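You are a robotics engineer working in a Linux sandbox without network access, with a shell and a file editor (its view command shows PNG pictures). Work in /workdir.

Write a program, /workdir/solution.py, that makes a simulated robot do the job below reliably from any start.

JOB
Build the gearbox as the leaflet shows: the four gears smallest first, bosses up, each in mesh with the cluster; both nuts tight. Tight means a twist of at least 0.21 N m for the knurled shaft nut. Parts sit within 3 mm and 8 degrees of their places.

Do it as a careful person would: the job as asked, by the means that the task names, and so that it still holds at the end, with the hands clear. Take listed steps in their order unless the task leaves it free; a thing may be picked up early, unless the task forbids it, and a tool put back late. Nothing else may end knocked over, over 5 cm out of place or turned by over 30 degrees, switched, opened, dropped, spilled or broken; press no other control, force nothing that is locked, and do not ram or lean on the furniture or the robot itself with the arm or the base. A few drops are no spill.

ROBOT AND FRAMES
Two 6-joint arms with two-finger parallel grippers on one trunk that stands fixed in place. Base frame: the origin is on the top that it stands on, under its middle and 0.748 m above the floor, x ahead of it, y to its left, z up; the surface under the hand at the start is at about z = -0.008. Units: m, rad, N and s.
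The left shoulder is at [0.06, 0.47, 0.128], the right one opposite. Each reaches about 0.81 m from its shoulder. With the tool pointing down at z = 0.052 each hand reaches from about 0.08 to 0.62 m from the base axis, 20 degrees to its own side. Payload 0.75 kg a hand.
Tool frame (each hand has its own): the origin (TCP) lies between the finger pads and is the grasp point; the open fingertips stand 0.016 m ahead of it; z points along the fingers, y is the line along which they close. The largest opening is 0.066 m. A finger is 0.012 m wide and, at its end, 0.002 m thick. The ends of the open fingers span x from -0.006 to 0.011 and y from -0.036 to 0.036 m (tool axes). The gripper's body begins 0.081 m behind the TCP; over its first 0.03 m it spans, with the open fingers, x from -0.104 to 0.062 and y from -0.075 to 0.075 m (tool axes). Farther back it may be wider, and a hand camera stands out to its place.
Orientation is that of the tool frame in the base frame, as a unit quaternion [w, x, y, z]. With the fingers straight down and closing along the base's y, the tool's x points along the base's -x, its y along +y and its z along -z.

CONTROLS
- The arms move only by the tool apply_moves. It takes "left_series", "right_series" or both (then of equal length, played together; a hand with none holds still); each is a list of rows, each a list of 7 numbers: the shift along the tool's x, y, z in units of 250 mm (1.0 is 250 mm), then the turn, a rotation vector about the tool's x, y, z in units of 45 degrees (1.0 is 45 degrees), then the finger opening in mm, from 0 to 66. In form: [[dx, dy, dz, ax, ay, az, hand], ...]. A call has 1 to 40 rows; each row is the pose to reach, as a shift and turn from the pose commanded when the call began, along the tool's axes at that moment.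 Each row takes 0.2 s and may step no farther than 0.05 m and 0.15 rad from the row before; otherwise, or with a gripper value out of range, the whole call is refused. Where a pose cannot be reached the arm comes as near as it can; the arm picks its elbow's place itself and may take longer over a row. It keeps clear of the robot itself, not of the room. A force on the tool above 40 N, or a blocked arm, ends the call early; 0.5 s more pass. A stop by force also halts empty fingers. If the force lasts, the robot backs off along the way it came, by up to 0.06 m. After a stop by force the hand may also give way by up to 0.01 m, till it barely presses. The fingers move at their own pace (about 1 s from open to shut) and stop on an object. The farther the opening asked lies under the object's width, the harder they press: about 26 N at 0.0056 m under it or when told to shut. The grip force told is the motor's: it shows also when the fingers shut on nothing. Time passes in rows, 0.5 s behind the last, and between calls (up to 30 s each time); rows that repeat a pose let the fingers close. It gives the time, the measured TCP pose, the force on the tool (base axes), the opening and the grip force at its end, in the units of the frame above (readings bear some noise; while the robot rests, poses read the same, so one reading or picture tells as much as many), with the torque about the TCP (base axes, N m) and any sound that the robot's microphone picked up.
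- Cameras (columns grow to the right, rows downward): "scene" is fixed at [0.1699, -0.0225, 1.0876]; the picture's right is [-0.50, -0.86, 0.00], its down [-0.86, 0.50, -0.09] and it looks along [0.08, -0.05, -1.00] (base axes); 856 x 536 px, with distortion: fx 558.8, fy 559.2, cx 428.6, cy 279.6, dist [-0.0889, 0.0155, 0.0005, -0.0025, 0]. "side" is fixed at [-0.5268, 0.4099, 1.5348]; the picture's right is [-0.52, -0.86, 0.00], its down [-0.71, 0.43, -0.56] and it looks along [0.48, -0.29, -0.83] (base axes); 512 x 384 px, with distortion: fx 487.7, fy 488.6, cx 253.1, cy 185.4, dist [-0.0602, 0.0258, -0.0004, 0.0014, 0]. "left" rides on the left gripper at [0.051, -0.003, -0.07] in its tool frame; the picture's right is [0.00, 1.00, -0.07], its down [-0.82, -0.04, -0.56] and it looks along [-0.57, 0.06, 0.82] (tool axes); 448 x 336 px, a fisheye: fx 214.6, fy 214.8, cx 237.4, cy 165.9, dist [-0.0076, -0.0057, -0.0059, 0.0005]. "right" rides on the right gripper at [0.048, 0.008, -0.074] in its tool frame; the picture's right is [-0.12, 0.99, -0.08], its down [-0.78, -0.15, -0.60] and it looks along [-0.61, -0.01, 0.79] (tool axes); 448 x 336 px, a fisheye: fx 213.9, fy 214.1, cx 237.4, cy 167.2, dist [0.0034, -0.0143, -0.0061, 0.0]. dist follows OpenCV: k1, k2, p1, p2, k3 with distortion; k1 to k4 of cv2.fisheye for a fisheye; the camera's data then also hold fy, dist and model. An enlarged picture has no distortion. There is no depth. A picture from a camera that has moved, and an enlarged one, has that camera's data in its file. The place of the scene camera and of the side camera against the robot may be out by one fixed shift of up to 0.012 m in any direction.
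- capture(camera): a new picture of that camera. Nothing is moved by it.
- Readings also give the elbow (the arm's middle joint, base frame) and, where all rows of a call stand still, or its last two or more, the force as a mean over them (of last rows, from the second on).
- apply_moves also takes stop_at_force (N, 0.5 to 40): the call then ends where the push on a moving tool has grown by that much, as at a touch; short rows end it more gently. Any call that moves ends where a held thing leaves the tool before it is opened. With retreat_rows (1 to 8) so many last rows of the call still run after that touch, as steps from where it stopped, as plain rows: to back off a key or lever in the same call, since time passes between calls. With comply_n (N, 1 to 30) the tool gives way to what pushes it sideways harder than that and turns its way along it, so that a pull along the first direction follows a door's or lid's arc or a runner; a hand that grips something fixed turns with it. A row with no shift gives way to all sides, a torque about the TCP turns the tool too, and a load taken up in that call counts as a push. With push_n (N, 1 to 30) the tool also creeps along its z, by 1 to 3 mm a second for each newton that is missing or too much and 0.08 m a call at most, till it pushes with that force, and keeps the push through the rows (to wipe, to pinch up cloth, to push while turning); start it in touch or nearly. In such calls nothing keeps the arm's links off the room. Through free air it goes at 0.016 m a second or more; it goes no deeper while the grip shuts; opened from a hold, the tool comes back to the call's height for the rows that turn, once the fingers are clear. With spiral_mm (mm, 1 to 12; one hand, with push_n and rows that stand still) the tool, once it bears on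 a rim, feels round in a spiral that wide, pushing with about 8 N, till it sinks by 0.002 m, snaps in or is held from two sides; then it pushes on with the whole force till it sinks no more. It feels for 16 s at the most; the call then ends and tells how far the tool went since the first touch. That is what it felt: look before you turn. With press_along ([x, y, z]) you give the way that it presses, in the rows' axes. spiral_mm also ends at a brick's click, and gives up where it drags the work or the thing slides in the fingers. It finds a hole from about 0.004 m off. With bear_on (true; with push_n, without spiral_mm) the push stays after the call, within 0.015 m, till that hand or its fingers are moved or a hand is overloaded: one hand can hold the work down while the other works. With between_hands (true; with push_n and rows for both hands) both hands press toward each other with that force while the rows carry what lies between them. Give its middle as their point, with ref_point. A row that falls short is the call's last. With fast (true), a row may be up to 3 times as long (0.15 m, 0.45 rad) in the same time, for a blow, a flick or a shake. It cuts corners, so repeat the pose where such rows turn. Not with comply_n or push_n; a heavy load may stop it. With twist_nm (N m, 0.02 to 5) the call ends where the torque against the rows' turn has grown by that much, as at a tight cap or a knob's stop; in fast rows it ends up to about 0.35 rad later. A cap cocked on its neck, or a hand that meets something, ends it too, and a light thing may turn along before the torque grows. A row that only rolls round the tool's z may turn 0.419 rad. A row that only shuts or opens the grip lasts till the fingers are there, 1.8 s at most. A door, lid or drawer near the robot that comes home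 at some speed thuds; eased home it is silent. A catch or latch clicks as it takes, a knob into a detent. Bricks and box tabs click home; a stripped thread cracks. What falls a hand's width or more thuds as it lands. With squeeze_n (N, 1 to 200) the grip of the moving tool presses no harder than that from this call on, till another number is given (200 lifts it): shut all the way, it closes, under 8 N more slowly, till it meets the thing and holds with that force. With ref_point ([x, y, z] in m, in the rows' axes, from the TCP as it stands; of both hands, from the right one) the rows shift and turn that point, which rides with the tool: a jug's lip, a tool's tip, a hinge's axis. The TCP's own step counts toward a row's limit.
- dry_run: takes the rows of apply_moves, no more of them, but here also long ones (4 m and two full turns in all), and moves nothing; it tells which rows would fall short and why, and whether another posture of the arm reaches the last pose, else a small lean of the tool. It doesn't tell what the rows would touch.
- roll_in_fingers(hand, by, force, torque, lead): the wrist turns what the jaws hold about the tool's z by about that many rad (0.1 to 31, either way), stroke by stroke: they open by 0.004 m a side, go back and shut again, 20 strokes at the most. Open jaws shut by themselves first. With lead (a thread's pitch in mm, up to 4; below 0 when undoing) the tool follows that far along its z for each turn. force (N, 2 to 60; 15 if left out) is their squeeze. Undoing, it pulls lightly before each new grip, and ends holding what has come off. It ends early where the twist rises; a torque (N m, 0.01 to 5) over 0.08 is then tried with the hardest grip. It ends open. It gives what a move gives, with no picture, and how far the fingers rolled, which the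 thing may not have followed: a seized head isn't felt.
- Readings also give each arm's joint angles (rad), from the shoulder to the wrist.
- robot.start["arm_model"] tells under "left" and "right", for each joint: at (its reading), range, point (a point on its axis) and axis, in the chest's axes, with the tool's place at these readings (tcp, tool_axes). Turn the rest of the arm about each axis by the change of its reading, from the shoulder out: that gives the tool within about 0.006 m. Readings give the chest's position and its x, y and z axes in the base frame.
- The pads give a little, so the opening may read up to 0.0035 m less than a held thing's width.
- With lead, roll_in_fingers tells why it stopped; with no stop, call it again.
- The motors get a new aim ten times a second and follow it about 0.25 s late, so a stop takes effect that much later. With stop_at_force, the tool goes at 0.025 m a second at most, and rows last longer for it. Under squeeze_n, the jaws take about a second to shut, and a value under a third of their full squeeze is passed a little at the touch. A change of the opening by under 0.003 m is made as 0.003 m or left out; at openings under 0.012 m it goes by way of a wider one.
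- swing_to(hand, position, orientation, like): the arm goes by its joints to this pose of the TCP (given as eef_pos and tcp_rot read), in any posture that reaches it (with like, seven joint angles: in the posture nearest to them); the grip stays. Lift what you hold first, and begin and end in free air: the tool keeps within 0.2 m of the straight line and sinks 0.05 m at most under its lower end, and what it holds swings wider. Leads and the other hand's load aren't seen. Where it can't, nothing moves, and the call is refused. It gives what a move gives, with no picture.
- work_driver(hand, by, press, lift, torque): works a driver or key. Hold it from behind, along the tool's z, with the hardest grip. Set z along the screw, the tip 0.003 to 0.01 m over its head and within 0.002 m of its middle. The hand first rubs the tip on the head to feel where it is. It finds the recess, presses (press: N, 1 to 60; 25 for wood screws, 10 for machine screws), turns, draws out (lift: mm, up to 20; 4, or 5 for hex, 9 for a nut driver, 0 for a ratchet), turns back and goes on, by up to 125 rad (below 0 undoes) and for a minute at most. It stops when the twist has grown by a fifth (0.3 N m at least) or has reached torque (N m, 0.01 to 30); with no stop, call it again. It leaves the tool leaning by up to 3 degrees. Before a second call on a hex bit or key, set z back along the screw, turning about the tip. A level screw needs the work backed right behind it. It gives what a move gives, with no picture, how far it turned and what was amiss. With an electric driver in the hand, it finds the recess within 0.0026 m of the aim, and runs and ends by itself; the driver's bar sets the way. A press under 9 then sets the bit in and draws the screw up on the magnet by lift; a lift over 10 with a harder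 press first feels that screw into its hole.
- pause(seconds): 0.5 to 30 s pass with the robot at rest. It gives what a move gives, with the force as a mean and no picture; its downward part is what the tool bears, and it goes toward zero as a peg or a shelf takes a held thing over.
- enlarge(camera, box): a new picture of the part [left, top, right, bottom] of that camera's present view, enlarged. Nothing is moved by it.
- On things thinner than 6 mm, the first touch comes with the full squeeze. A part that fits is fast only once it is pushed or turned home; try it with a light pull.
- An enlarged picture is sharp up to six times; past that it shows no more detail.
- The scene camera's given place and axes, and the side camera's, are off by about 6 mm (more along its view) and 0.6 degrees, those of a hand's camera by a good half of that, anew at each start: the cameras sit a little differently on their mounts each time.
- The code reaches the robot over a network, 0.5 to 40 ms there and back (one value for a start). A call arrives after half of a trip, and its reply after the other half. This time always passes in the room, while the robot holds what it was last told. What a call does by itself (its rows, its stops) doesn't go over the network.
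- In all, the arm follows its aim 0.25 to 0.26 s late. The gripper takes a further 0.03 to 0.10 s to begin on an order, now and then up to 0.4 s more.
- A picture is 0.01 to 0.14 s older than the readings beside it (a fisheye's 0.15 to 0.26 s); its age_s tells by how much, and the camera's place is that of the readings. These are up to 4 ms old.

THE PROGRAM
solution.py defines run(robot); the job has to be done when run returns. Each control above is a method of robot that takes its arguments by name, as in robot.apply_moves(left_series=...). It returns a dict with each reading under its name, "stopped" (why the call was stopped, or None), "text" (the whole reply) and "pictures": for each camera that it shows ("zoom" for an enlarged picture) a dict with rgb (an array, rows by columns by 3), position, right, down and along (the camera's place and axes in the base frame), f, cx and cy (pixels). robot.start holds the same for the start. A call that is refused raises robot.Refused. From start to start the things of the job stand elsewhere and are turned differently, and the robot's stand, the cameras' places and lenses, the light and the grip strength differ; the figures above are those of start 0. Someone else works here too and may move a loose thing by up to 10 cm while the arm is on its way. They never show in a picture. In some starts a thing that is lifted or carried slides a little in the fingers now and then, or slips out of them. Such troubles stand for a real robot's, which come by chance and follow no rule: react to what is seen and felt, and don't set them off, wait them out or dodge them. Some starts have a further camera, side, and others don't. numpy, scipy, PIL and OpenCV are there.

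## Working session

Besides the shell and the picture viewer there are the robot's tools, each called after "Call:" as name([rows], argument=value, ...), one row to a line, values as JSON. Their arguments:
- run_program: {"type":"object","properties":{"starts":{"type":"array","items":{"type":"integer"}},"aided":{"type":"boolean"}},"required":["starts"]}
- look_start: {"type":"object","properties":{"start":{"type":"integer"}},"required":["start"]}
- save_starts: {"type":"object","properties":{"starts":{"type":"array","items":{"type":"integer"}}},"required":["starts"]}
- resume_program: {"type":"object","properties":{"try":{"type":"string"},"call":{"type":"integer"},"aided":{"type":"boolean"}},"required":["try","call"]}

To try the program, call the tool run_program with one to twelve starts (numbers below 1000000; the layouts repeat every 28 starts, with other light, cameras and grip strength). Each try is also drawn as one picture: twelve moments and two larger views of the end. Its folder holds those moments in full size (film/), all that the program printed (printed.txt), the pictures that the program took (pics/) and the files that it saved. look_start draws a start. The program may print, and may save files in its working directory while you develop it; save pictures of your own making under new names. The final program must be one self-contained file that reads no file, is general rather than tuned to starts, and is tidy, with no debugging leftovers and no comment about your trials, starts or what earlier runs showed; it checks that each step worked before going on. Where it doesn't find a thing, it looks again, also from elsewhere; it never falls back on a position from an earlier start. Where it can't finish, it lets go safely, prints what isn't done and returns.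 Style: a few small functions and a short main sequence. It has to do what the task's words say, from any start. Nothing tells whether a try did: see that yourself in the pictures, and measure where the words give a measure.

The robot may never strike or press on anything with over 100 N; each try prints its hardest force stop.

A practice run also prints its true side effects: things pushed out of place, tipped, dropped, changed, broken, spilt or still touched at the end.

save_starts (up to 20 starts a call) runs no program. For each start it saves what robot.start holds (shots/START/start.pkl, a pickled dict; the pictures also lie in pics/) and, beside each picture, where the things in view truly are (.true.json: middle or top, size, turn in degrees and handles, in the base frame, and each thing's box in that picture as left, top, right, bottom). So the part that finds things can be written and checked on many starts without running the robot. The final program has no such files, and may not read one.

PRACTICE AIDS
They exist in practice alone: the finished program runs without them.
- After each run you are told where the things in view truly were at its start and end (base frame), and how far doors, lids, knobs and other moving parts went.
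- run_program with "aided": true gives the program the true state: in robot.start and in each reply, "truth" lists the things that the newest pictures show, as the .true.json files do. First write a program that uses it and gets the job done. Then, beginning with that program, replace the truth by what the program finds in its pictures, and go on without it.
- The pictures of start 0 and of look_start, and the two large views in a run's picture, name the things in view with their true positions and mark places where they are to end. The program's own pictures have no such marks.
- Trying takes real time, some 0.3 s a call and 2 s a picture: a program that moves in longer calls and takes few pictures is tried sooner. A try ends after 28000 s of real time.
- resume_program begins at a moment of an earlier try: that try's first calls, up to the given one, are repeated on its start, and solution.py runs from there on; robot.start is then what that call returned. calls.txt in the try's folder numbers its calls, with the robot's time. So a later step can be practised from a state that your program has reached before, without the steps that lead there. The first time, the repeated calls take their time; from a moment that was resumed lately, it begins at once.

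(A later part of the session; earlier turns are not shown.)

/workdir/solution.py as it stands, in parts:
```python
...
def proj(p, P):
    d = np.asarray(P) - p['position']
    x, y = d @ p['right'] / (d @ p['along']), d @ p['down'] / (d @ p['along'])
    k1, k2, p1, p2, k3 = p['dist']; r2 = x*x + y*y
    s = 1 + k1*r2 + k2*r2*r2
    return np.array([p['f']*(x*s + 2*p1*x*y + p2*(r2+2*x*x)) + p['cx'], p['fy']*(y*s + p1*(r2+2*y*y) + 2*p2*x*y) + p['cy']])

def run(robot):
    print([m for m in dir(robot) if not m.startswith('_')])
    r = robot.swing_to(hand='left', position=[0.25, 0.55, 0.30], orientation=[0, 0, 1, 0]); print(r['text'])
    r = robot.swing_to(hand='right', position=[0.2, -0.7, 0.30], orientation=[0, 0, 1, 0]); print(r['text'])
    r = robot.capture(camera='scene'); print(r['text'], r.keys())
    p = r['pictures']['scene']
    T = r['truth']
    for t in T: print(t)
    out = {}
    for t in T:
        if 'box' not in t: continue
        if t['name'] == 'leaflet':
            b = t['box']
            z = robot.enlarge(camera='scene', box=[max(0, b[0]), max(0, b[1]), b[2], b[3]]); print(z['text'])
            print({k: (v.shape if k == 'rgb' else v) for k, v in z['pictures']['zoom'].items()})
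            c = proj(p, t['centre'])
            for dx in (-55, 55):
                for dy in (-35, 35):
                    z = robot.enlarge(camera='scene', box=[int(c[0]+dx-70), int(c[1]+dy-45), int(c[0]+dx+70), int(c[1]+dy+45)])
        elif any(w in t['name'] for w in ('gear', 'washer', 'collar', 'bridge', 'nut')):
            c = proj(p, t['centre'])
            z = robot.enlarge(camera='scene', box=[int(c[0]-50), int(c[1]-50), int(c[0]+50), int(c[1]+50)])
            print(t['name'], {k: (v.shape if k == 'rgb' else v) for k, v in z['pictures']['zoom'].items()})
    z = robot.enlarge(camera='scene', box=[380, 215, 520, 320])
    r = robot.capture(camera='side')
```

Call:
run_program(starts=[1], aided=true)

```text
start 1: the program ran to its end; ended at 5 s after 5 calls; force stops 0; side effects: none; picture: runs/003_start1/film.png
truly, at the start (base frame, m): bronze washer middle [0.305, 0.197, 0.03], turned -96.0 degrees; spacer collar middle [0.263, -0.352, 0.002], turned 30.0 degrees; black shim middle [0.3, 0.151, 0.03], turned -96.0 degrees; stepped gear cluster middle [0.135, 0.008, 0.035], turned -16.0 degrees; smallest gear middle [0.577, 0.076, 0.003], turned 163.0 degrees; small gear middle [0.155, -0.346, 0.003], turned -112.0 degrees; large gear middle [0.381, -0.332, 0.003], turned -70.0 degrees; largest gear middle [0.39, -0.487, 0.003], turned 57.0 degrees; bearing bridge middle [0.375, 0.053, 0.001], turned -28.0 degrees; knurled shaft nut middle [0.113, -0.112, 0.002], turned 95.0 degrees; knurled shaft nut middle [0.175, 0.129, 0.002], turned -103.0 degrees; leaflet middle [0.569, -0.196, 0.126], turned -96.0 degrees; throttle slide middle [0.443, 0.314, 0.032], turned -71.0 degrees; knurled tower cap middle [0.387, 0.286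, 0.01], turned -95.0 degrees; orange air filter middle [0.282, 0.364, 0.018], turned -136.0 degrees; red choke plunger middle [0.447, 0.362, 0.029], turned -96.0 degrees
truly, at the end (base frame, m): bronze washer middle [0.305, 0.197, 0.03], turned -96.0 degrees; spacer collar middle [0.263, -0.352, 0.002], turned 30.0 degrees; black shim middle [0.3, 0.151, 0.03], turned -96.0 degrees; stepped gear cluster middle [0.135, 0.008, 0.035], turned -16.0 degrees; smallest gear middle [0.577, 0.076, 0.003], turned 163.0 degrees; small gear middle [0.155, -0.346, 0.003], turned -112.0 degrees; large gear middle [0.381, -0.332, 0.003], turned -70.0 degrees; largest gear middle [0.39, -0.487, 0.003], turned 57.0 degrees; bearing bridge middle [0.375, 0.053, 0.001], turned -28.0 degrees; knurled shaft nut middle [0.113, -0.112, 0.002], turned 95.0 degrees; knurled shaft nut middle [0.175, 0.129, 0.002], turned -103.0 degrees; slide spring middle [0.322, 0.483, 0.008], turned -122.0 degrees; orange air filter middle [0.282, 0.364, 0.018], turned -136.0 degrees; brass main jet middle [0.456, 0.457, 0.024], turned -96.0 degrees; silver pilot jet middle [0.451, 0.409, 0.026], turned -96.0 degrees; red choke plunger middle [0.447, 0.362, 0.029], turned -96.0 degrees
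 'centre': [0.305, 0.197, 0.03], 'size': [0.026, 0.026, 0.003], 'yaw': -96.0, 'tilt': 0, 'foot_top_z': [0.029, 0.031]}
{'name': 'spacer collar', 'centre': [0.263, -0.352, 0.002], 'size': [0.025, 0.025, 0.013], 'yaw': 30.0, 'tilt': 0, 'foot_top_z': [-0.005, 0.008]}
{'name': 'black shim', 'centre': [0.3, 0.151, 0.03], 'size': [0.034, 0.034, 0.003], 'yaw': -96.0, 'tilt': 0, 'foot_top_z': [0.029, 0.031]}
{'name': 'stepped gear cluster', 'centre': [0.135, 0.008, 0.035], 'size': [0.082, 0.082, 0.08], 'yaw': -16.0, 'tilt': 0, 'foot_top_z': [-0.005, 0.075], 'handles': [[0.135, 0.008, 0.068]]}
{'name': 'smallest gear', 'centre': [0.577, 0.076, 0.003], 'size': [0.072, 0.072, 0.017], 'yaw': 163.0, 'tilt': 0, 'foot_top_z': [-0.005, 0.012], 'handles': [[0.577, 0.076, 0.007]]}
{'name': 'small gear', 'centre': [0.155, -0.346, 0.003], 'size': [0.08, 0.08, 0.017], 'yaw': -112.0, 'tilt': 0, 'foot_top_z': [-0.005, 0.012], 'handles': [[0.155, -0.346, 0.007]]}
{'name': 'large gear', 'centre': [0.381, -0.332, 0.003], 'size': [0.087, 0.087, 0.017], 'yaw': -70.0, 'tilt': 0, 'foot_top_z': [-0.005, 0.012], 'handles': [[0.381, -0.332, 0.007]]}
{'name': 'largest gear', 'centre': [0.39, -0.487, 0.003], 'size': [0.093, 0.093, 0.017], 'yaw': 57.0, 'tilt': 0, 'foot_top_z': [-0.005, 0.012], 'handles': [[0.39, -0.487, 0.007]]}
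{'name': 'bearing bridge', 'centre': [0.375, 0.053, 0.001], 'size': [0.09, 0.03, 0.011], 'yaw': -28.0, 'tilt': 0, 'foot_top_z': [-0.005, 0.006]}
{'name': 'knurled shaft nut', 'centre': [0.113, -0.112, 0.002], 'size': [0.026, 0.026, 0.013], 'yaw': 95.0, 'tilt': 0, 'foot_top_z': [-0.005, 0.008]}
{'name': 'knurled shaft nut', 'centre': [0.175, 0.129, 0.002], 'size': [0.026, 0.026, 0.013], 'yaw': -103.0, 'tilt': 0, 'foot_top_z': [-0.005, 0.008]}
{'name': 'slide spring', 'centre': [0.322, 0.483, 0.008], 'size': [0.017, 0.017, 0.026], 'yaw': -122.0, 'tilt': 0, 'foot_top_z': [-0.005, 0.021]}
{'name': 'orange air filter', 'centre': [0.282, 0.364, 0.018], 'size': [0.052, 0.052, 0.045], 'yaw': -136.0, 'tilt': 0, 'foot_top_z': [-0.005, 0.04]}
{'name': 'brass main jet', 'centre': [0.456, 0.457, 0.024], 'size': [0.017, 0.017, 0.042], 'yaw': -96.0, 'tilt': 0, 'foot_top_z': [0.003, 0.045]}
{'name': 'silver pilot jet', 'centre': [0.451, 0.409, 0.026], 'size': [0.012, 0.012, 0.035], 'yaw': -96.0, 'tilt': 0, 'foot_top_z': [0.008, 0.043]}
{'name': 'red choke plunger', 'centre': [0.447, 0.362, 0.029], 'size': [0.018, 0.018, 0.048], 'yaw': -96.0, 'tilt': 0, 'foot_top_z': [0.005, 0.053]}
```

```bash
cd /workdir; head -c 5000 runs/003_start1/printed.txt; ls -R runs/003_start1; cat runs/003_start1/calls.txt
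```

```text
['Refused', 'start']
clock: 2.2
left_eef_pos: [0.2533, 0.5507, 0.2961]
left_tcp_rot: [-0.009, -0.001, 1.0, -0.004]
left_force: [11.3, 3.2, 9.1]
left_ft_torque: [-0.12, 0.15, 0.02]
left_gripper_width: 0.0659
left_finger_force: 0.1
left_joint angles: [-0.396, -0.454, 0.0, 1.782, 0.0, 1.834, -0.394]
left_elbow: [-0.0119, 0.44, 0.4238]
right_eef_pos: [0.3235, -0.1442, 0.2636]
right_tcp_rot: [-0.003, 0.0, 1.0, -0.003]
right_force: [-2.7, -2.3, -2.4]
right_ft_torque: [0.2, -0.1, 0.02]
right_gripper_width: 0.0659
right_finger_force: 0.0
right_joint angles: [0.89, 0.229, 0.0, 1.152, 0.0, 1.77, 0.89]
right_elbow: [0.1391, -0.3721, 0.4071]
chest position: [0.0, 0.0001, 0.128]
chest axes: [[1.0, 0.0, 0.0], [0.0, 1.0, 0.0], [0.0, 0.0, 1.0]]
clock: 5.0
left_eef_pos: [0.2531, 0.5509, 0.2959]
left_tcp_rot: [-0.01, -0.002, 1.0, -0.004]
left_force: [10.8, 2.9, 8.5]
left_ft_torque: [-0.11, 0.15, 0.0]
left_gripper_width: 0.0659
left_finger_force: 0.0
left_joint angles: [-0.398, -0.454, 0.0, 1.782, 0.0, 1.834, -0.394]
left_elbow: [-0.0119, 0.44, 0.4238]
right_eef_pos: [0.2034, -0.7043, 0.2926]
right_tcp_rot: [-0.005, 0.001, 1.0, 0.01]
right_force: [6.6, -10.7, 6.1]
right_ft_torque: [-0.27, -0.12, -0.09]
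right_gripper_width: 0.0659
right_finger_force: 0.0
right_joint angles: [-1.023, -0.246, 0.0, 1.62, 0.002, 1.791, -1.021]
right_elbow: [0.0521, -0.457, 0.434]
chest position: [0.0, 0.0001, 0.128]
chest axes: [[1.0, 0.0, 0.0], [0.0, 1.0, 0.0], [0.0, 0.0, 1.0]]
taken dict_keys(['stopped', 'text', 'taken', 'truth', 'pictures'])
{'name': 'bronze washer', 'centre': [0.305, 0.197, 0.03], 'size': [0.026, 0.026, 0.003], 'yaw': -96.0, 'tilt': 0, 'foot_top_z': [0.029, 0.031]}
{'name': 'spacer collar', 'centre': [0.263, -0.352, 0.002], 'size': [0.025, 0.025, 0.013], 'yaw': 30.0, 'tilt': 0, 'foot_top_z': [-0.005, 0.008]}
{'name': 'black shim', 'centre': [0.3, 0.151, 0.03], 'size': [0.034, 0.034, 0.003], 'yaw': -96.0, 'tilt': 0, 'foot_top_z': [0.029, 0.031]}
{'name': 'stepped gear cluster', 'centre': [0.135, 0.008, 0.035], 'size': [0.082, 0.082, 0.08], 'yaw': -16.0, 'tilt': 0, 'foot_top_z': [-0.005, 0.075], 'handles': [[0.135, 0.008, 0.068]]}
{'name': 'smallest gear', 'centre': [0.577, 0.076, 0.003], 'size': [0.072, 0.072, 0.017], 'yaw': 163.0, 'tilt': 0, 'foot_top_z': [-0.005, 0.012], 'handles': [[0.577, 0.076, 0.007]]}
{'name': 'small gear', 'centre': [0.155, -0.346, 0.003], 'size': [0.08, 0.08, 0.017], 'yaw': -112.0, 'tilt': 0, 'foot_top_z': [-0.005, 0.012], 'handles': [[0.155, -0.346, 0.007]]}
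{'name': 'large gear', 'centre': [0.381, -0.332, 0.003], 'size': [0.087, 0.087, 0.017], 'yaw': -70.0, 'tilt': 0, 'foot_top_z': [-0.005, 0.012], 'handles': [[0.381, -0.332, 0.007]]}
{'name': 'largest gear', 'centre': [0.39, -0.487, 0.003], 'size': [0.093, 0.093, 0.017], 'yaw': 57.0, 'tilt': 0, 'foot_top_z': [-0.005, 0.012], 'handles': [[0.39, -0.487, 0.007]]}
{'name': 'bearing bridge', 'centre': [0.375, 0.053, 0.001], 'size': [0.09, 0.03, 0.011], 'yaw': -28.0, 'tilt': 0, 'foot_top_z': [-0.005, 0.006]}
{'name': 'knurled shaft nut', 'centre': [0.113, -0.112, 0.002], 'size': [0.026, 0.026, 0.013], 'yaw': 95.0, 'tilt': 0, 'foot_top_z': [-0.005, 0.008]}
{'name': 'knurled shaft nut', 'centre': [0.175, 0.129, 0.002], 'size': [0.026, 0.026, 0.013], 'yaw': -103.0, 'tilt': 0, 'foot_top_z': [-0.005, 0.008]}
{'name': 'slide spring', 'centre': [0.322, 0.483, 0.008], 'size': [0.017, 0.017, 0.026], 'yaw': -122.0, 'tilt': 0, 'foot_top_z': [-0.005, 0.021]}
{'name': 'orange air filter', 'centre': [0.282, 0.364, 0.018], 'size': [0.052, 0.052, 0.045], 'yaw': -136.0, 'tilt': 0, 'foot_top_z': [-0.005, 0.04]}
{'name': 'brass main jet', 'centre': [0.456, 0.457, 0.024], 'size': [0.017, 0.017, 0.042], 'yaw': -96.0, 'tilt': 0, 'foot_top_z': [0.003, 0.045]}
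{'name': 'silver pilot jet', 'centre': [0.451, 0.409, 0.026], 'size': [0.012, 0.012, 0.035], 'yaw': -96.0, 'tilt': 0, 'foot_top_z': [0.008, 0.043]}
{'name': 'red choke plunger', 'centre': [0.447, 0.362, 0.029], 'size': [0.018, 0.018, 0.048], 'yaw': -96.0, 'tilt': 0, 'foot_top_z': [0.005, 0.053]}
runs/003_start1:
calls.txt
film
film.png
pics
printed.txt
solution.py

runs/003_start1/film:
00_0s.png
01_0s.png
02_0s.png
03_5s.png
04_5s.png
05_5s.png
06_5s.png
07_5s.png
08_5s.png
09_5s.png
10_5s.png
11_5s.png

runs/003_start1/pics:
000_left.json
000_left.png
000_right.json
000_right.png
000_scene.json
000_scene.png
000_side.json
000_side.png
003_scene.json
003_scene.png
004_zoom.json
004_zoom.png
005_side.json
005_side.png
1 2.2 s swing_to
2 5.0 s swing_to
3 5.0 s capture
4 5.0 s enlarge
5 5.0 s capture
```

View /workdir/runs/003_start1/film.png

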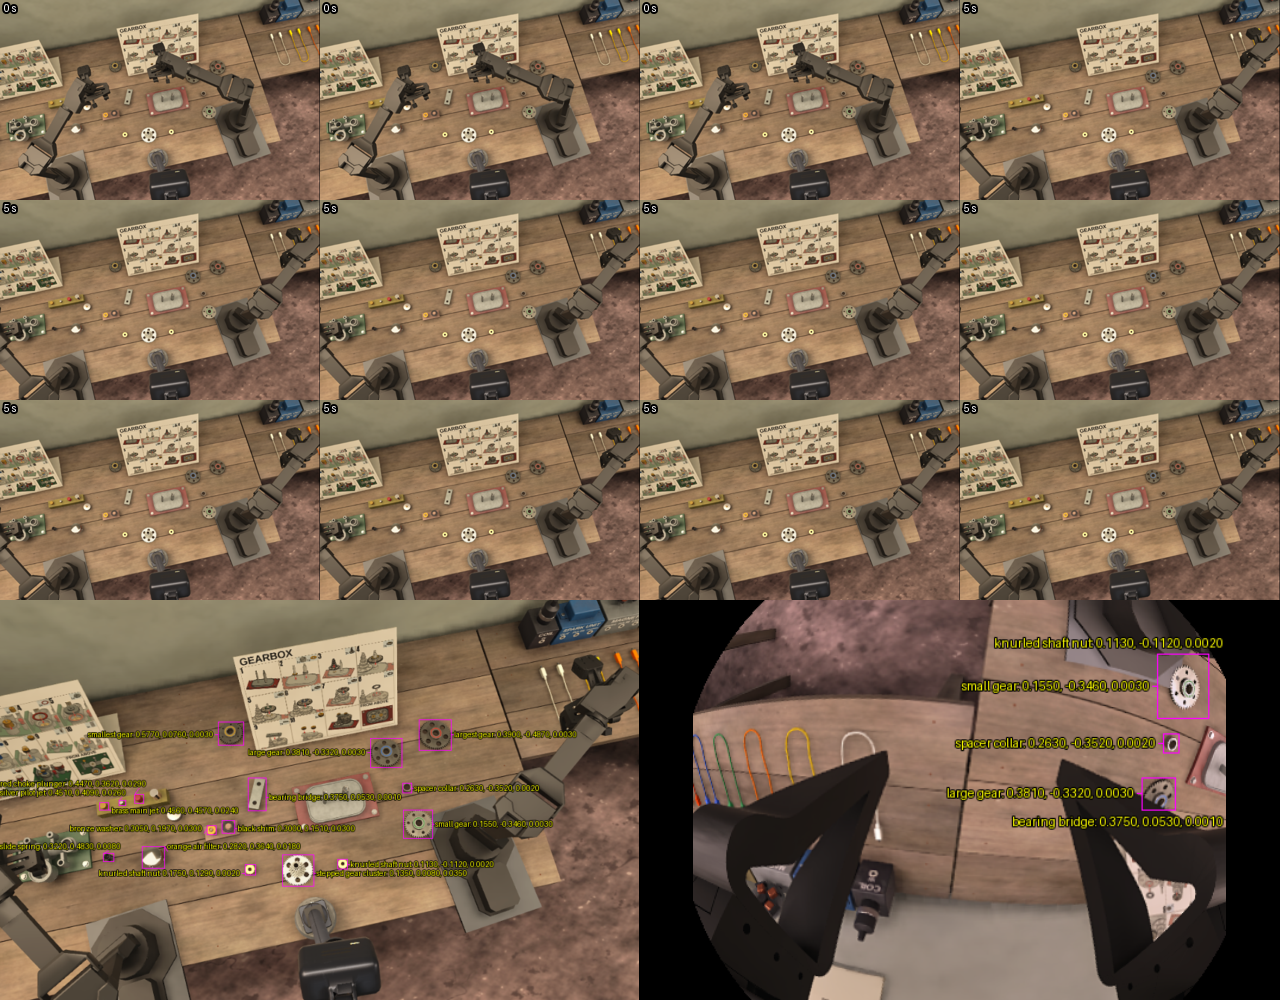

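```bash
cd /workdir; python3 - <<'EOF'
s=open('solution.py').read()
i=s.index("    for t in T: print(t)")
s=s[:i]+'''
    z = robot.enlarge(camera='scene', box=[300, 25, 550, 215]); print(z['text'])
    print({k: (v.shape if k == 'rgb' else v) for k, v in z['pictures']['zoom'].items()})
    for b in ([315,65,435,150],[420,45,540,130],[325,120,445,210],[420,100,540,190]):
        z = robot.enlarge(camera='scene', box=b)
    for t in T:
        if any(w in t['name'] for w in ('gear', 'washer', 'collar', 'bridge', 'nut')):
            c = proj(p, t['centre'])
            z = robot.enlarge(camera='scene', box=[int(c[0]-40), int(c[1]-40), int(c[0]+40), int(c[1]+40)])
            print(t['name'], {k: (v.shape if k == 'rgb' else v) for k, v in z['pictures']['zoom'].items()})
    z = robot.enlarge(camera='scene', box=[380, 215, 520, 320])
    z = robot.enlarge(camera='right', box=[150, 50, 300, 200])
    print({k: (v.shape if k == 'rgb' else v) for k, v in z['pictures']['zoom'].items()})
'''
open('solution.py','w').write(s)
EOF
```

```text
(no output)
```

Call:
run_program(starts=[1], aided=true)

```text
start 1: the program ran to its end; ended at 5 s after 20 calls; force stops 0; side effects: none; picture: runs/004_start1/film.png
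truly, at the start (base frame, m): bronze washer middle [0.305, 0.197, 0.03], turned -96.0 degrees; spacer collar middle [0.263, -0.352, 0.002], turned 30.0 degrees; black shim middle [0.3, 0.151, 0.03], turned -96.0 degrees; stepped gear cluster middle [0.135, 0.008, 0.035], turned -16.0 degrees; smallest gear middle [0.577, 0.076, 0.003], turned 163.0 degrees; small gear middle [0.155, -0.346, 0.003], turned -112.0 degrees; large gear middle [0.381, -0.332, 0.003], turned -70.0 degrees; largest gear middle [0.39, -0.487, 0.003], turned 57.0 degrees; bearing bridge middle [0.375, 0.053, 0.001], turned -28.0 degrees; knurled shaft nut middle [0.113, -0.112, 0.002], turned 95.0 degrees; knurled shaft nut middle [0.175, 0.129, 0.002], turned -103.0 degrees; leaflet middle [0.569, -0.196, 0.126], turned -96.0 degrees; throttle slide middle [0.443, 0.314, 0.032], turned -71.0 degrees; knurled tower cap middle [0.387, 0.286, 0.01], turned -95.0 degrees; orange air filter middle [0.282, 0.364, 0.018], turned -136.0 degrees; red choke plunger middle [0.447, 0.362, 0.029], turned -96.0 degrees
truly, at the end (base frame, m): bronze washer middle [0.305, 0.197, 0.03], turned -96.0 degrees; spacer collar middle [0.263, -0.352, 0.002], turned 30.0 degrees; black shim middle [0.3, 0.151, 0.03], turned -96.0 degrees; stepped gear cluster middle [0.135, 0.008, 0.035], turned -16.0 degrees; smallest gear middle [0.577, 0.076, 0.003], turned 163.0 degrees; small gear middle [0.155, -0.346, 0.003], turned -112.0 degrees; large gear middle [0.381, -0.332, 0.003], turned -70.0 degrees; largest gear middle [0.39, -0.487, 0.003], turned 57.0 degrees; bearing bridge middle [0.375, 0.053, 0.001], turned -28.0 degrees; knurled shaft nut middle [0.113, -0.112, 0.002], turned 95.0 degrees; knurled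 shaft nut middle [0.175, 0.129, 0.002], turned -103.0 degrees; slide spring middle [0.322, 0.483, 0.008], turned -122.0 degrees; orange air filter middle [0.282, 0.364, 0.018], turned -136.0 degrees; brass main jet middle [0.456, 0.457, 0.024], turned -96.0 degrees; silver pilot jet middle [0.451, 0.409, 0.026], turned -96.0 degrees; red choke plunger middle [0.447, 0.362, 0.029], turned -96.0 degrees
, 'age_s': 0.047, 'rgb': (537, 856, 3)}
stepped gear cluster {'position': array([-0.0936,  0.0091,  1.3771]), 'right': array([-0.2983, -0.9545,  0.    ]), 'down': array([-0.9168,  0.2865, -0.2782]), 'along': array([ 0.2655, -0.083 , -0.9605]), 'f': 4607.1, 'cx': 663.8, 'cy': -284.1, 'age_s': 0.044, 'rgb': (537, 856, 3)}
smallest gear {'position': array([-0.0936,  0.0091,  1.3771]), 'right': array([-0.2983, -0.9545,  0.    ]), 'down': array([-0.9168,  0.2865, -0.2782]), 'along': array([ 0.2655, -0.083 , -0.9605]), 'f': 4607.1, 'cx': 1248.8, 'cy': 928.9, 'age_s': 0.02, 'rgb': (537, 856, 3)}
small gear {'position': array([-0.0936,  0.0091,  1.3771]), 'right': array([-0.2983, -0.9545,  0.    ]), 'down': array([-0.9168,  0.2865, -0.2782]), 'along': array([ 0.2655, -0.083 , -0.9605]), 'f': 4607.1, 'cx': -432.3, 'cy': 97.7, 'age_s': 0.03, 'rgb': (537, 856, 3)}
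large gear {'position': array([-0.0936,  0.0091,  1.3771]), 'right': array([-0.2983, -0.9545,  0.    ]), 'down': array([-0.9168,  0.2865, -0.2782]), 'along': array([ 0.2655, -0.083 , -0.9605]), 'f': 4611.9, 'cx': -143.4, 'cy': 741.9, 'age_s': 0.04, 'rgb': (537, 856, 3)}
largest gear {'position': array([-0.0936,  0.0091,  1.3771]), 'right': array([-0.2983, -0.9545,  0.    ]), 'down': array([-0.9168,  0.2865, -0.2782]), 'along': array([ 0.2655, -0.083 , -0.9605]), 'f': 4607.1, 'cx': -587.2, 'cy': 902.1, 'age_s': 0.027, 'rgb': (537, 856, 3)}
bearing bridge {'position': array([-0.0936,  0.0091,  1.3771]), 'right': array([-0.2983, -0.9545,  0.    ]), 'down': array([-0.9168,  0.2865, -0.2782]), 'along': array([ 0.2655, -0.083 , -0.9605]), 'f': 4611.9, 'cx': 1013.8, 'cy': 379.3, 'age_s': 0.023, 'rgb': (537, 856, 3)}
knurled shaft nut {'position': array([-0.0936,  0.0091,  1.3771]), 'right': array([-0.2983, -0.9545,  0.    ]), 'down': array([-0.9168,  0.2865, -0.2782]), 'along': array([ 0.2655, -0.083 , -0.9605]), 'f': 4607.1, 'cx': 253.8, 'cy': -257.2, 'age_s': 0.033, 'rgb': (537, 856, 3)}
knurled shaft nut {'position': array([-0.0936,  0.0091,  1.3771]), 'right': array([-0.2983, -0.9545,  0.    ]), 'down': array([-0.9168,  0.2865, -0.2782]), 'along': array([ 0.2655, -0.083 , -0.9605]), 'f': 4602.4, 'cx': 1080.0, 'cy': -297.1, 'age_s': 0.043, 'rgb': (537, 856, 3)}
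{'position': array([ 0.1565, -0.706 ,  0.3634]), 'right': array([-0.0381,  0.9993, -0.0111]), 'down': array([0.8117, 0.0374, 0.5828]), 'along': array([ 0.5828,  0.0131, -0.8126]), 'f': 574.7, 'cx': 238.9, 'cy': 374.0, 'age_s': 0.2, 'rgb': (448, 448, 3)}
```

View /workdir/runs/004_start1/pics/004_zoom.png

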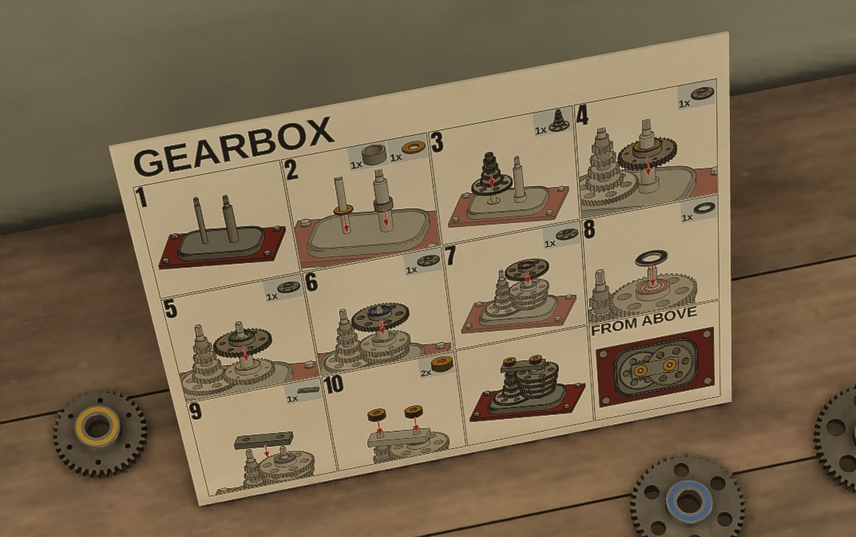

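```bash
cd /workdir; mkdir -p dev; cat > dev/mont.py <<'EOF'
import sys
from PIL import Image, ImageDraw
def mont(files, cols, out='/workdir/pics/m.png', scale=1.0, crop=None, label=True):
    ims=[]
    for f in files:
        m=Image.open(f).convert('RGB') if isinstance(f,str) else (f if isinstance(f,Image.Image) else Image.fromarray(f).convert('RGB'))
        if crop: m=m.crop(crop)
        if scale!=1: m=m.resize((int(m.width*scale),int(m.height*scale)),Image.LANCZOS)
        if label and isinstance(f,str): ImageDraw.Draw(m).text((3,3),'/'.join(f.split('/')[-3:]).replace('/pics',''),fill=(255,255,0))
        ims.append(m)
    w=max(m.width for m in ims); h=max(m.height for m in ims)
    W=Image.new('RGB',(w*cols,h*((len(ims)+cols-1)//cols)))
    for i,m in enumerate(ims): W.paste(m,((i%cols)*w,(i//cols)*h))
    W.save(out)
if __name__=='__main__':
    mont(sys.argv[4:],int(sys.argv[2]),'/workdir/pics/'+sys.argv[1]+'.png',float(sys.argv[3]))
EOF
python3 dev/mont.py m 2 1 runs/004_start1/pics/00[5-8]_zoom.png; python3 dev/mont.py m2 3 0.75 runs/004_start1/pics/009_zoom.png runs/004_start1/pics/01*_zoom.png runs/004_start1/pics/02*_zoom.png
```

```text
(no output)
```

View /workdir/pics/m.png

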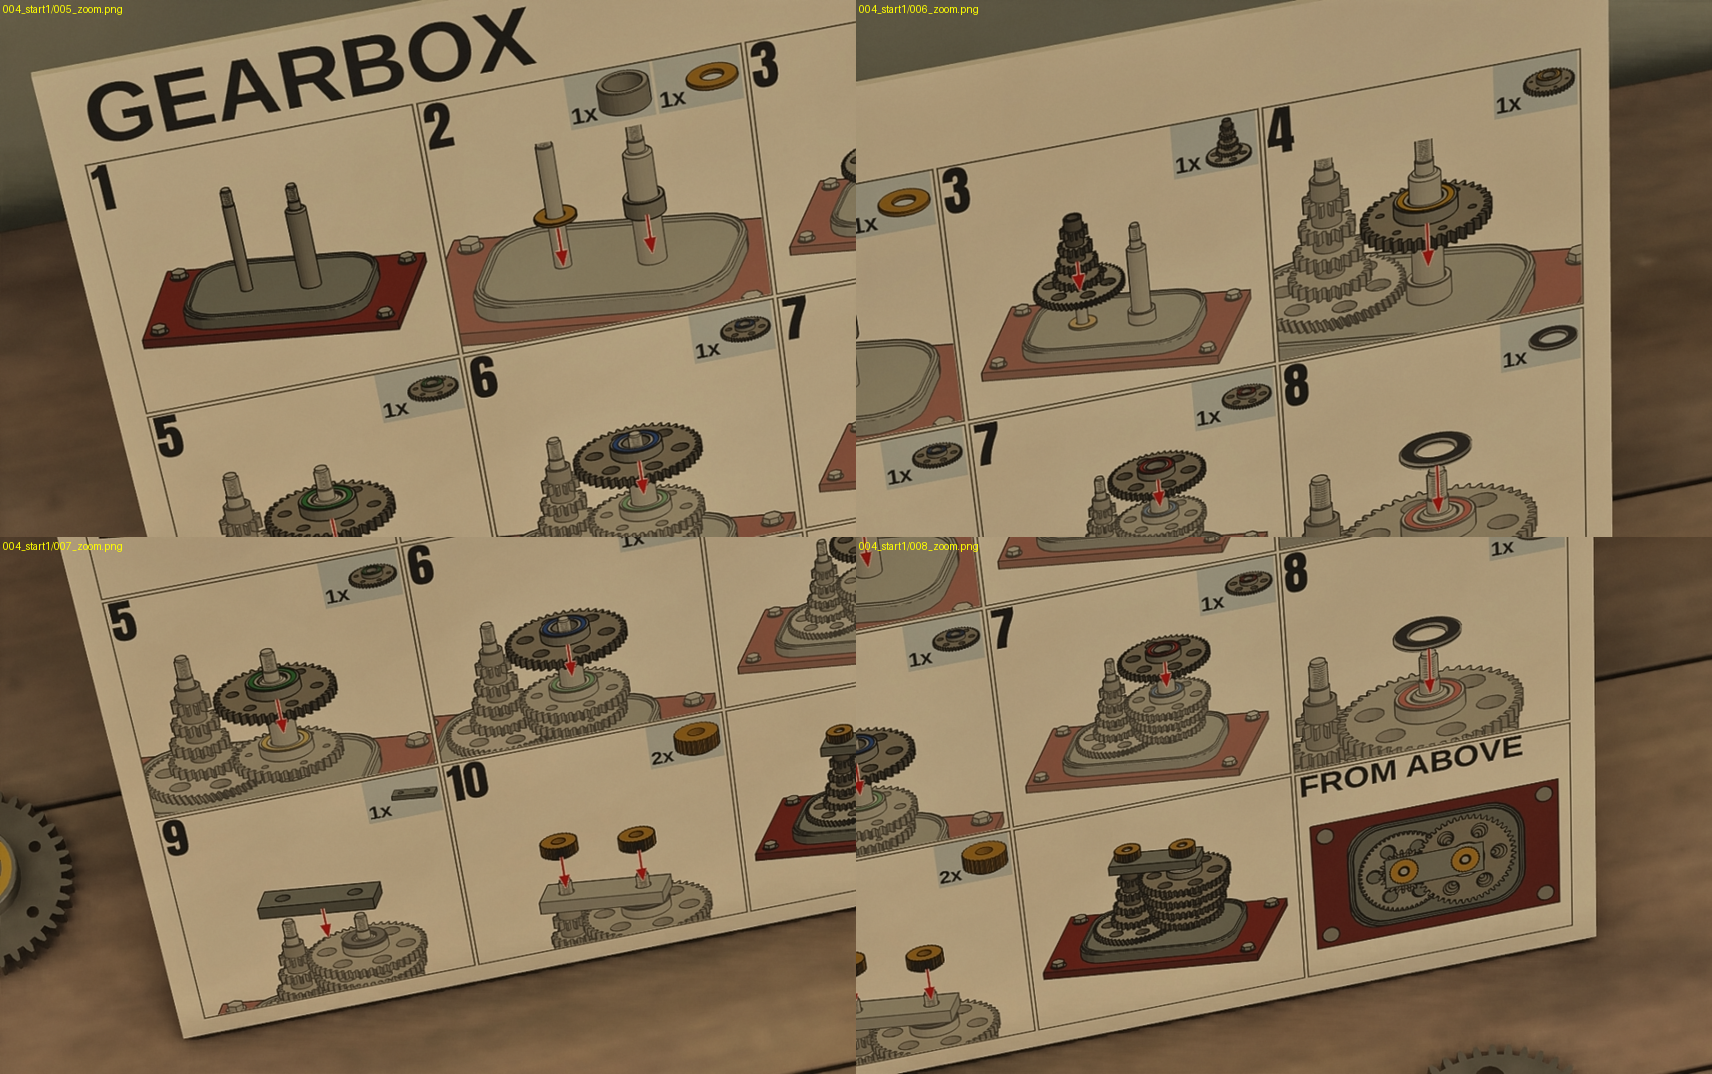

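View /workdir/pics/m2.png

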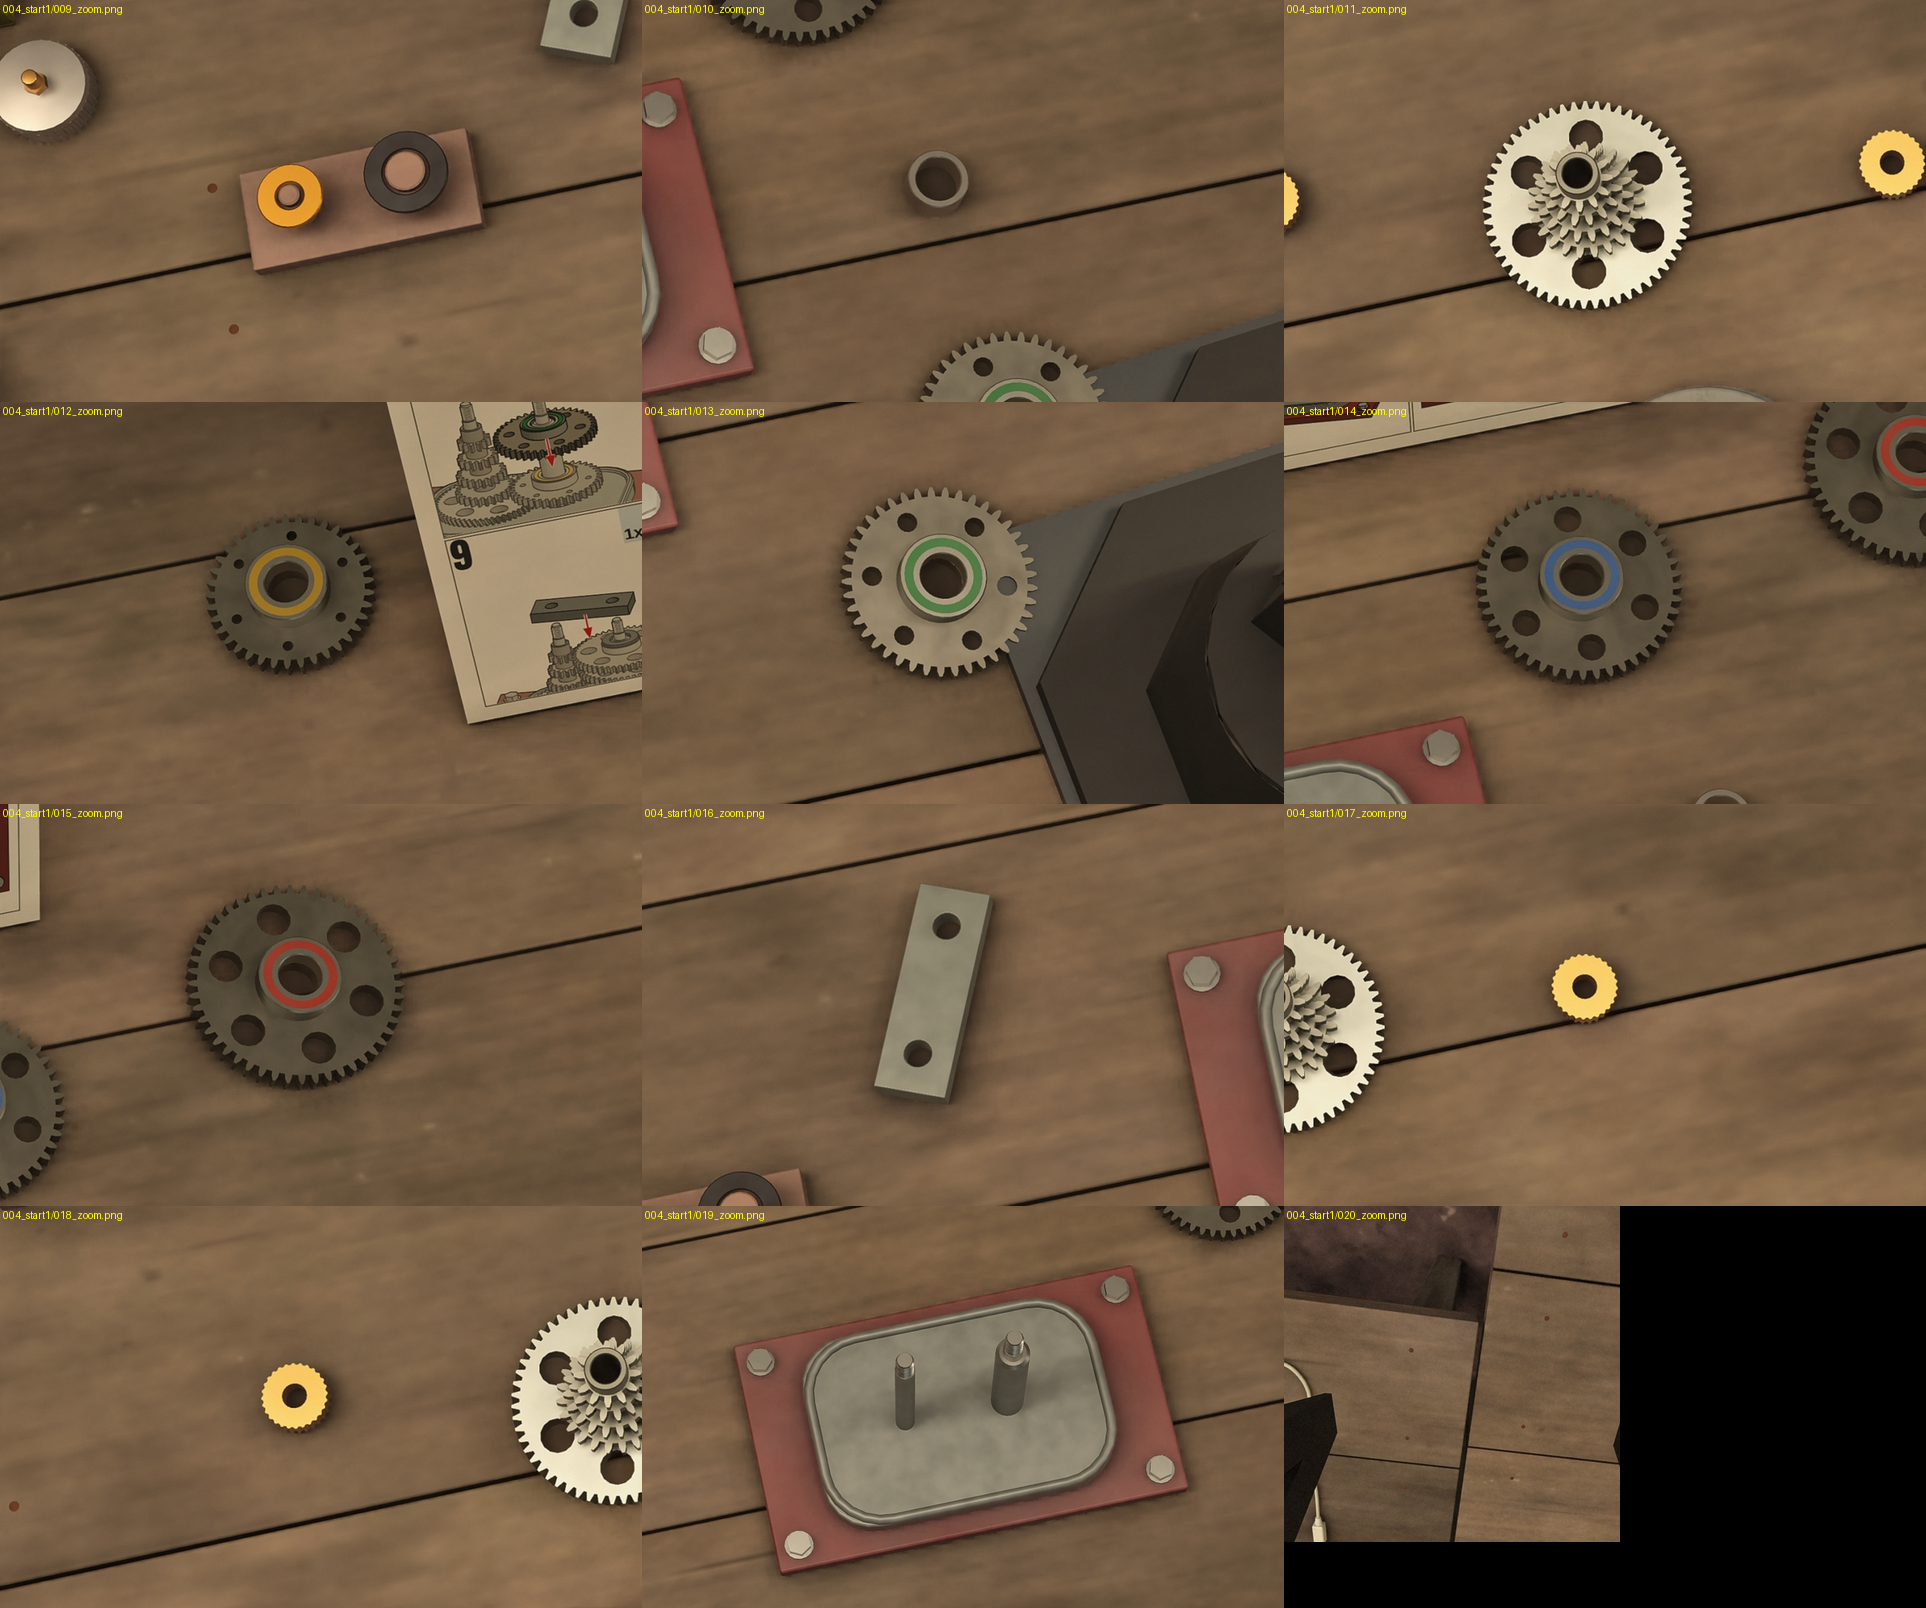

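```bash
cd /workdir; cat > solution.py <<'EOF'
import numpy as np, pickle, cv2, time, os

def run(robot):
    t0 = time.time()
    r = robot.swing_to(hand='left', position=[0.12, 0.74, 0.30], orientation=[0, -0.6, 0.8, 0])
    r = robot.swing_to(hand='right', position=[0.12, -0.74, 0.30], orientation=[0, 0.6, 0.8, 0])
    t1 = time.time()
    r = robot.capture(camera='scene')
    out = {'scene': r['pictures']['scene'], 'truth': r['truth'], 'tiles': []}
    for j in range(3):
        for i in range(3):
            z = robot.enlarge(camera='scene', box=[i*268, j*168, i*268+320, j*168+200])
    print(t1-t0, time.time()-t1, os.getcwd())
EOF
```

```text
(no output)
```

Call:
run_program(starts=[28,29,30], aided=true)

```text
start 28: the program ran to its end; ended at 7 s after 12 calls; force stops 0; side effects: none; picture: runs/005_start28/film.png
truly, at the start (base frame, m): bronze washer middle [0.262, 0.228, 0.029], turned -91.0 degrees; spacer collar middle [0.297, -0.458, -0.001], turned 79.0 degrees; black shim middle [0.265, 0.179, 0.029], turned -86.0 degrees; stepped gear cluster middle [0.183, 0.179, 0.034], turned -127.0 degrees; smallest gear middle [0.349, 0.215, 0.001], turned 64.0 degrees; small gear middle [0.4, -0.454, 0.001], turned -138.0 degrees; large gear middle [0.425, -0.305, 0.001], turned -61.0 degrees; largest gear middle [0.149, -0.16, 0.001], turned 20.0 degrees; bearing bridge middle [0.405, -0.007, -0.002], turned -89.0 degrees; knurled shaft nut middle [0.423, 0.08, -0.001], turned -26.0 degrees; knurled shaft nut middle [0.319, 0.033, -0.001], turned 31.0 degrees; knurled tower cap middle [0.315, 0.318, 0.007], turned -137.0 degrees; throttle slide middle [0.379, 0.365, 0.029], turned -61.0 degrees; leaflet middle [0.604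, -0.11, 0.126], turned -79.0 degrees; red choke plunger middle [0.375, 0.412, 0.025], turned -86.0 degrees; orange air filter middle [0.239, 0.424, 0.014], turned -49.0 degrees
truly, at the end (base frame, m): bronze washer middle [0.262, 0.228, 0.029], turned -91.0 degrees; spacer collar middle [0.297, -0.458, -0.001], turned 79.0 degrees; black shim middle [0.265, 0.179, 0.029], turned -86.0 degrees; stepped gear cluster middle [0.183, 0.179, 0.034], turned -127.0 degrees; smallest gear middle [0.349, 0.215, 0.001], turned 64.0 degrees; small gear middle [0.4, -0.454, 0.001], turned -138.0 degrees; large gear middle [0.425, -0.305, 0.001], turned -61.0 degrees; largest gear middle [0.149, -0.16, 0.001], turned 20.0 degrees; bearing bridge middle [0.405, -0.007, -0.002], turned -89.0 degrees; knurled shaft nut middle [0.423, 0.08, -0.001], turned -26.0 degrees; knurled shaft nut middle [0.319, 0.033, -0.001], turned 31.0 degrees; float chamber lid middle [0.293, 0.842, -0.001], turned -86.0 degrees; slide spring middle [0.32, 0.524, 0.004], turned -105.0 degrees; brass main jet middle [0.369, 0.507, 0.02], turned -86.0 degrees; orange air filter middle [0.239, 0.424, 0.014], turned -49.0 degrees; leaflet middle [0.51, 0.661, 0.126], turned -90.0 degrees
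5.7164905071258545 6.779068231582642 /workdir/runs/005_start28

start 29: the program ran to its end; ended at 7 s after 12 calls; force stops 0; side effects: none; picture: runs/005_start29/film.png
truly, at the start (base frame, m): bronze washer middle [0.305, 0.197, 0.03], turned -96.0 degrees; spacer collar middle [0.263, -0.352, 0.002], turned 30.0 degrees; black shim middle [0.3, 0.151, 0.03], turned -96.0 degrees; stepped gear cluster middle [0.135, 0.008, 0.035], turned -16.0 degrees; smallest gear middle [0.577, 0.076, 0.003], turned 163.0 degrees; small gear middle [0.155, -0.346, 0.003], turned -112.0 degrees; large gear middle [0.381, -0.332, 0.003], turned -70.0 degrees; largest gear middle [0.39, -0.487, 0.003], turned 57.0 degrees; bearing bridge middle [0.375, 0.053, 0.001], turned -28.0 degrees; knurled shaft nut middle [0.113, -0.112, 0.002], turned 95.0 degrees; knurled shaft nut middle [0.175, 0.129, 0.002], turned -103.0 degrees; knurled tower cap middle [0.387, 0.286, 0.01], turned -95.0 degrees; throttle slide middle [0.443, 0.314, 0.032], turned -71.0 degrees; leaflet middle [0.569, -0.196, 0.126], turned -96.0 degrees; orange air filter middle [0.282, 0.364, 0.018], turned -136.0 degrees; red choke plunger middle [0.447, 0.362, 0.029], turned -96.0 degrees
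truly, at the end (base frame, m): bronze washer middle [0.305, 0.197, 0.03], turned -96.0 degrees; spacer collar middle [0.263, -0.352, 0.002], turned 30.0 degrees; black shim middle [0.3, 0.151, 0.03], turned -96.0 degrees; stepped gear cluster middle [0.135, 0.008, 0.035], turned -16.0 degrees; smallest gear middle [0.577, 0.076, 0.003], turned 163.0 degrees; small gear middle [0.155, -0.346, 0.003], turned -112.0 degrees; large gear middle [0.381, -0.332, 0.003], turned -70.0 degrees; largest gear middle [0.39, -0.487, 0.003], turned 57.0 degrees; bearing bridge middle [0.375, 0.053, 0.001], turned -28.0 degrees; knurled shaft nut middle [0.113, -0.112, 0.002], turned 95.0 degrees; knurled shaft nut middle [0.175, 0.129, 0.002], turned -103.0 degrees; red fibre gasket middle [0.389, 0.894, 0.022], turned -96.0 degrees; float chamber lid middle [0.435, 0.799, 0.002], turned -96.0 degrees; slide spring middle [0.322, 0.483, 0.008], turned -122.0 degrees
3.4969279766082764 6.866909503936768 /workdir/runs/005_start29

start 30: the program ran to its end; ended at 7 s after 12 calls; force stops 0; side effects: none; picture: runs/005_start30/film.png
truly, at the start (base frame, m): bronze washer middle [0.244, 0.324, 0.026], turned -86.0 degrees; spacer collar middle [0.409, 0.049, -0.003], turned 116.0 degrees; black shim middle [0.247, 0.279, 0.026], turned -87.0 degrees; stepped gear cluster middle [0.107, 0.175, 0.031], turned -6.0 degrees; smallest gear middle [0.108, -0.188, -0.001], turned -81.0 degrees; small gear middle [0.465, 0.273, -0.001], turned 39.0 degrees; large gear middle [0.397, -0.202, -0.001], turned -45.0 degrees; largest gear middle [0.402, -0.309, -0.001], turned 119.0 degrees; bearing bridge middle [0.417, -0.08, -0.004], turned -78.0 degrees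; knurled shaft nut middle [0.454, -0.412, -0.003], turned -143.0 degrees; knurled shaft nut middle [0.304, -0.293, -0.003], turned 90.0 degrees; leaflet middle [0.599, -0.045, 0.124], turned -93.0 degrees; throttle slide middle [0.363, 0.459, 0.03], turned -62.0 degrees; knurled tower cap middle [0.248, 0.46, 0.006], turned -110.0 degrees; red choke plunger middle [0.359, 0.509, 0.026], turned -87.0 degrees
truly, at the end (base frame, m): bronze washer middle [0.244, 0.324, 0.026], turned -86.0 degrees; spacer collar middle [0.409, 0.049, -0.003], turned 116.0 degrees; black shim middle [0.247, 0.279, 0.026], turned -87.0 degrees; stepped gear cluster middle [0.107, 0.175, 0.031], turned -6.0 degrees; smallest gear middle [0.108, -0.188, -0.001], turned -81.0 degrees; small gear middle [0.465, 0.273, -0.001], turned 39.0 degrees; large gear middle [0.397, -0.202, -0.001], turned -45.0 degrees; largest gear middle [0.402, -0.309, -0.001], turned 119.0 degrees; bearing bridge middle [0.417, -0.08, -0.004], turned -78.0 degrees; knurled shaft nut middle [0.454, -0.412, -0.003], turned -143.0 degrees; knurled shaft nut middle [0.304, -0.293, -0.003], turned 90.0 degrees; slide spring middle [0.237, 0.637, 0.003], turned -122.0 degrees; orange air filter middle [0.268, 0.563, 0.015], turned -80.0 degrees; brass main jet middle [0.353, 0.61, 0.021], turned -87.0 degrees; silver pilot jet middle [0.356, 0.56, 0.023], turned -87.0 degrees; float chamber lid middle [0.279, 0.941, -0.002], turned -87.0 degrees
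5.135024070739746 7.039458751678467 /workdir/runs/005_start30
```

```bash
cd /workdir; ls runs; cat runs/*start29/pics/004_zoom.json; ls runs/*start29/pics
```

```text
003_start1
004_start1
005_start28
005_start29
005_start30
000_left.json
000_left.png
000_right.json
000_right.png
000_scene.json
000_scene.png
000_side.json
000_side.png
004_scene.json
004_scene.png
005_zoom.json
005_zoom.png
006_zoom.json
006_zoom.png
007_zoom.json
007_zoom.png
008_zoom.json
008_zoom.png
009_zoom.json
009_zoom.png
010_zoom.json
010_zoom.png
011_zoom.json
011_zoom.png
012_zoom.json
012_zoom.png
013_zoom.json
013_zoom.pngcat: 'runs/*start29/pics/004_zoom.json': No such file or directory
```

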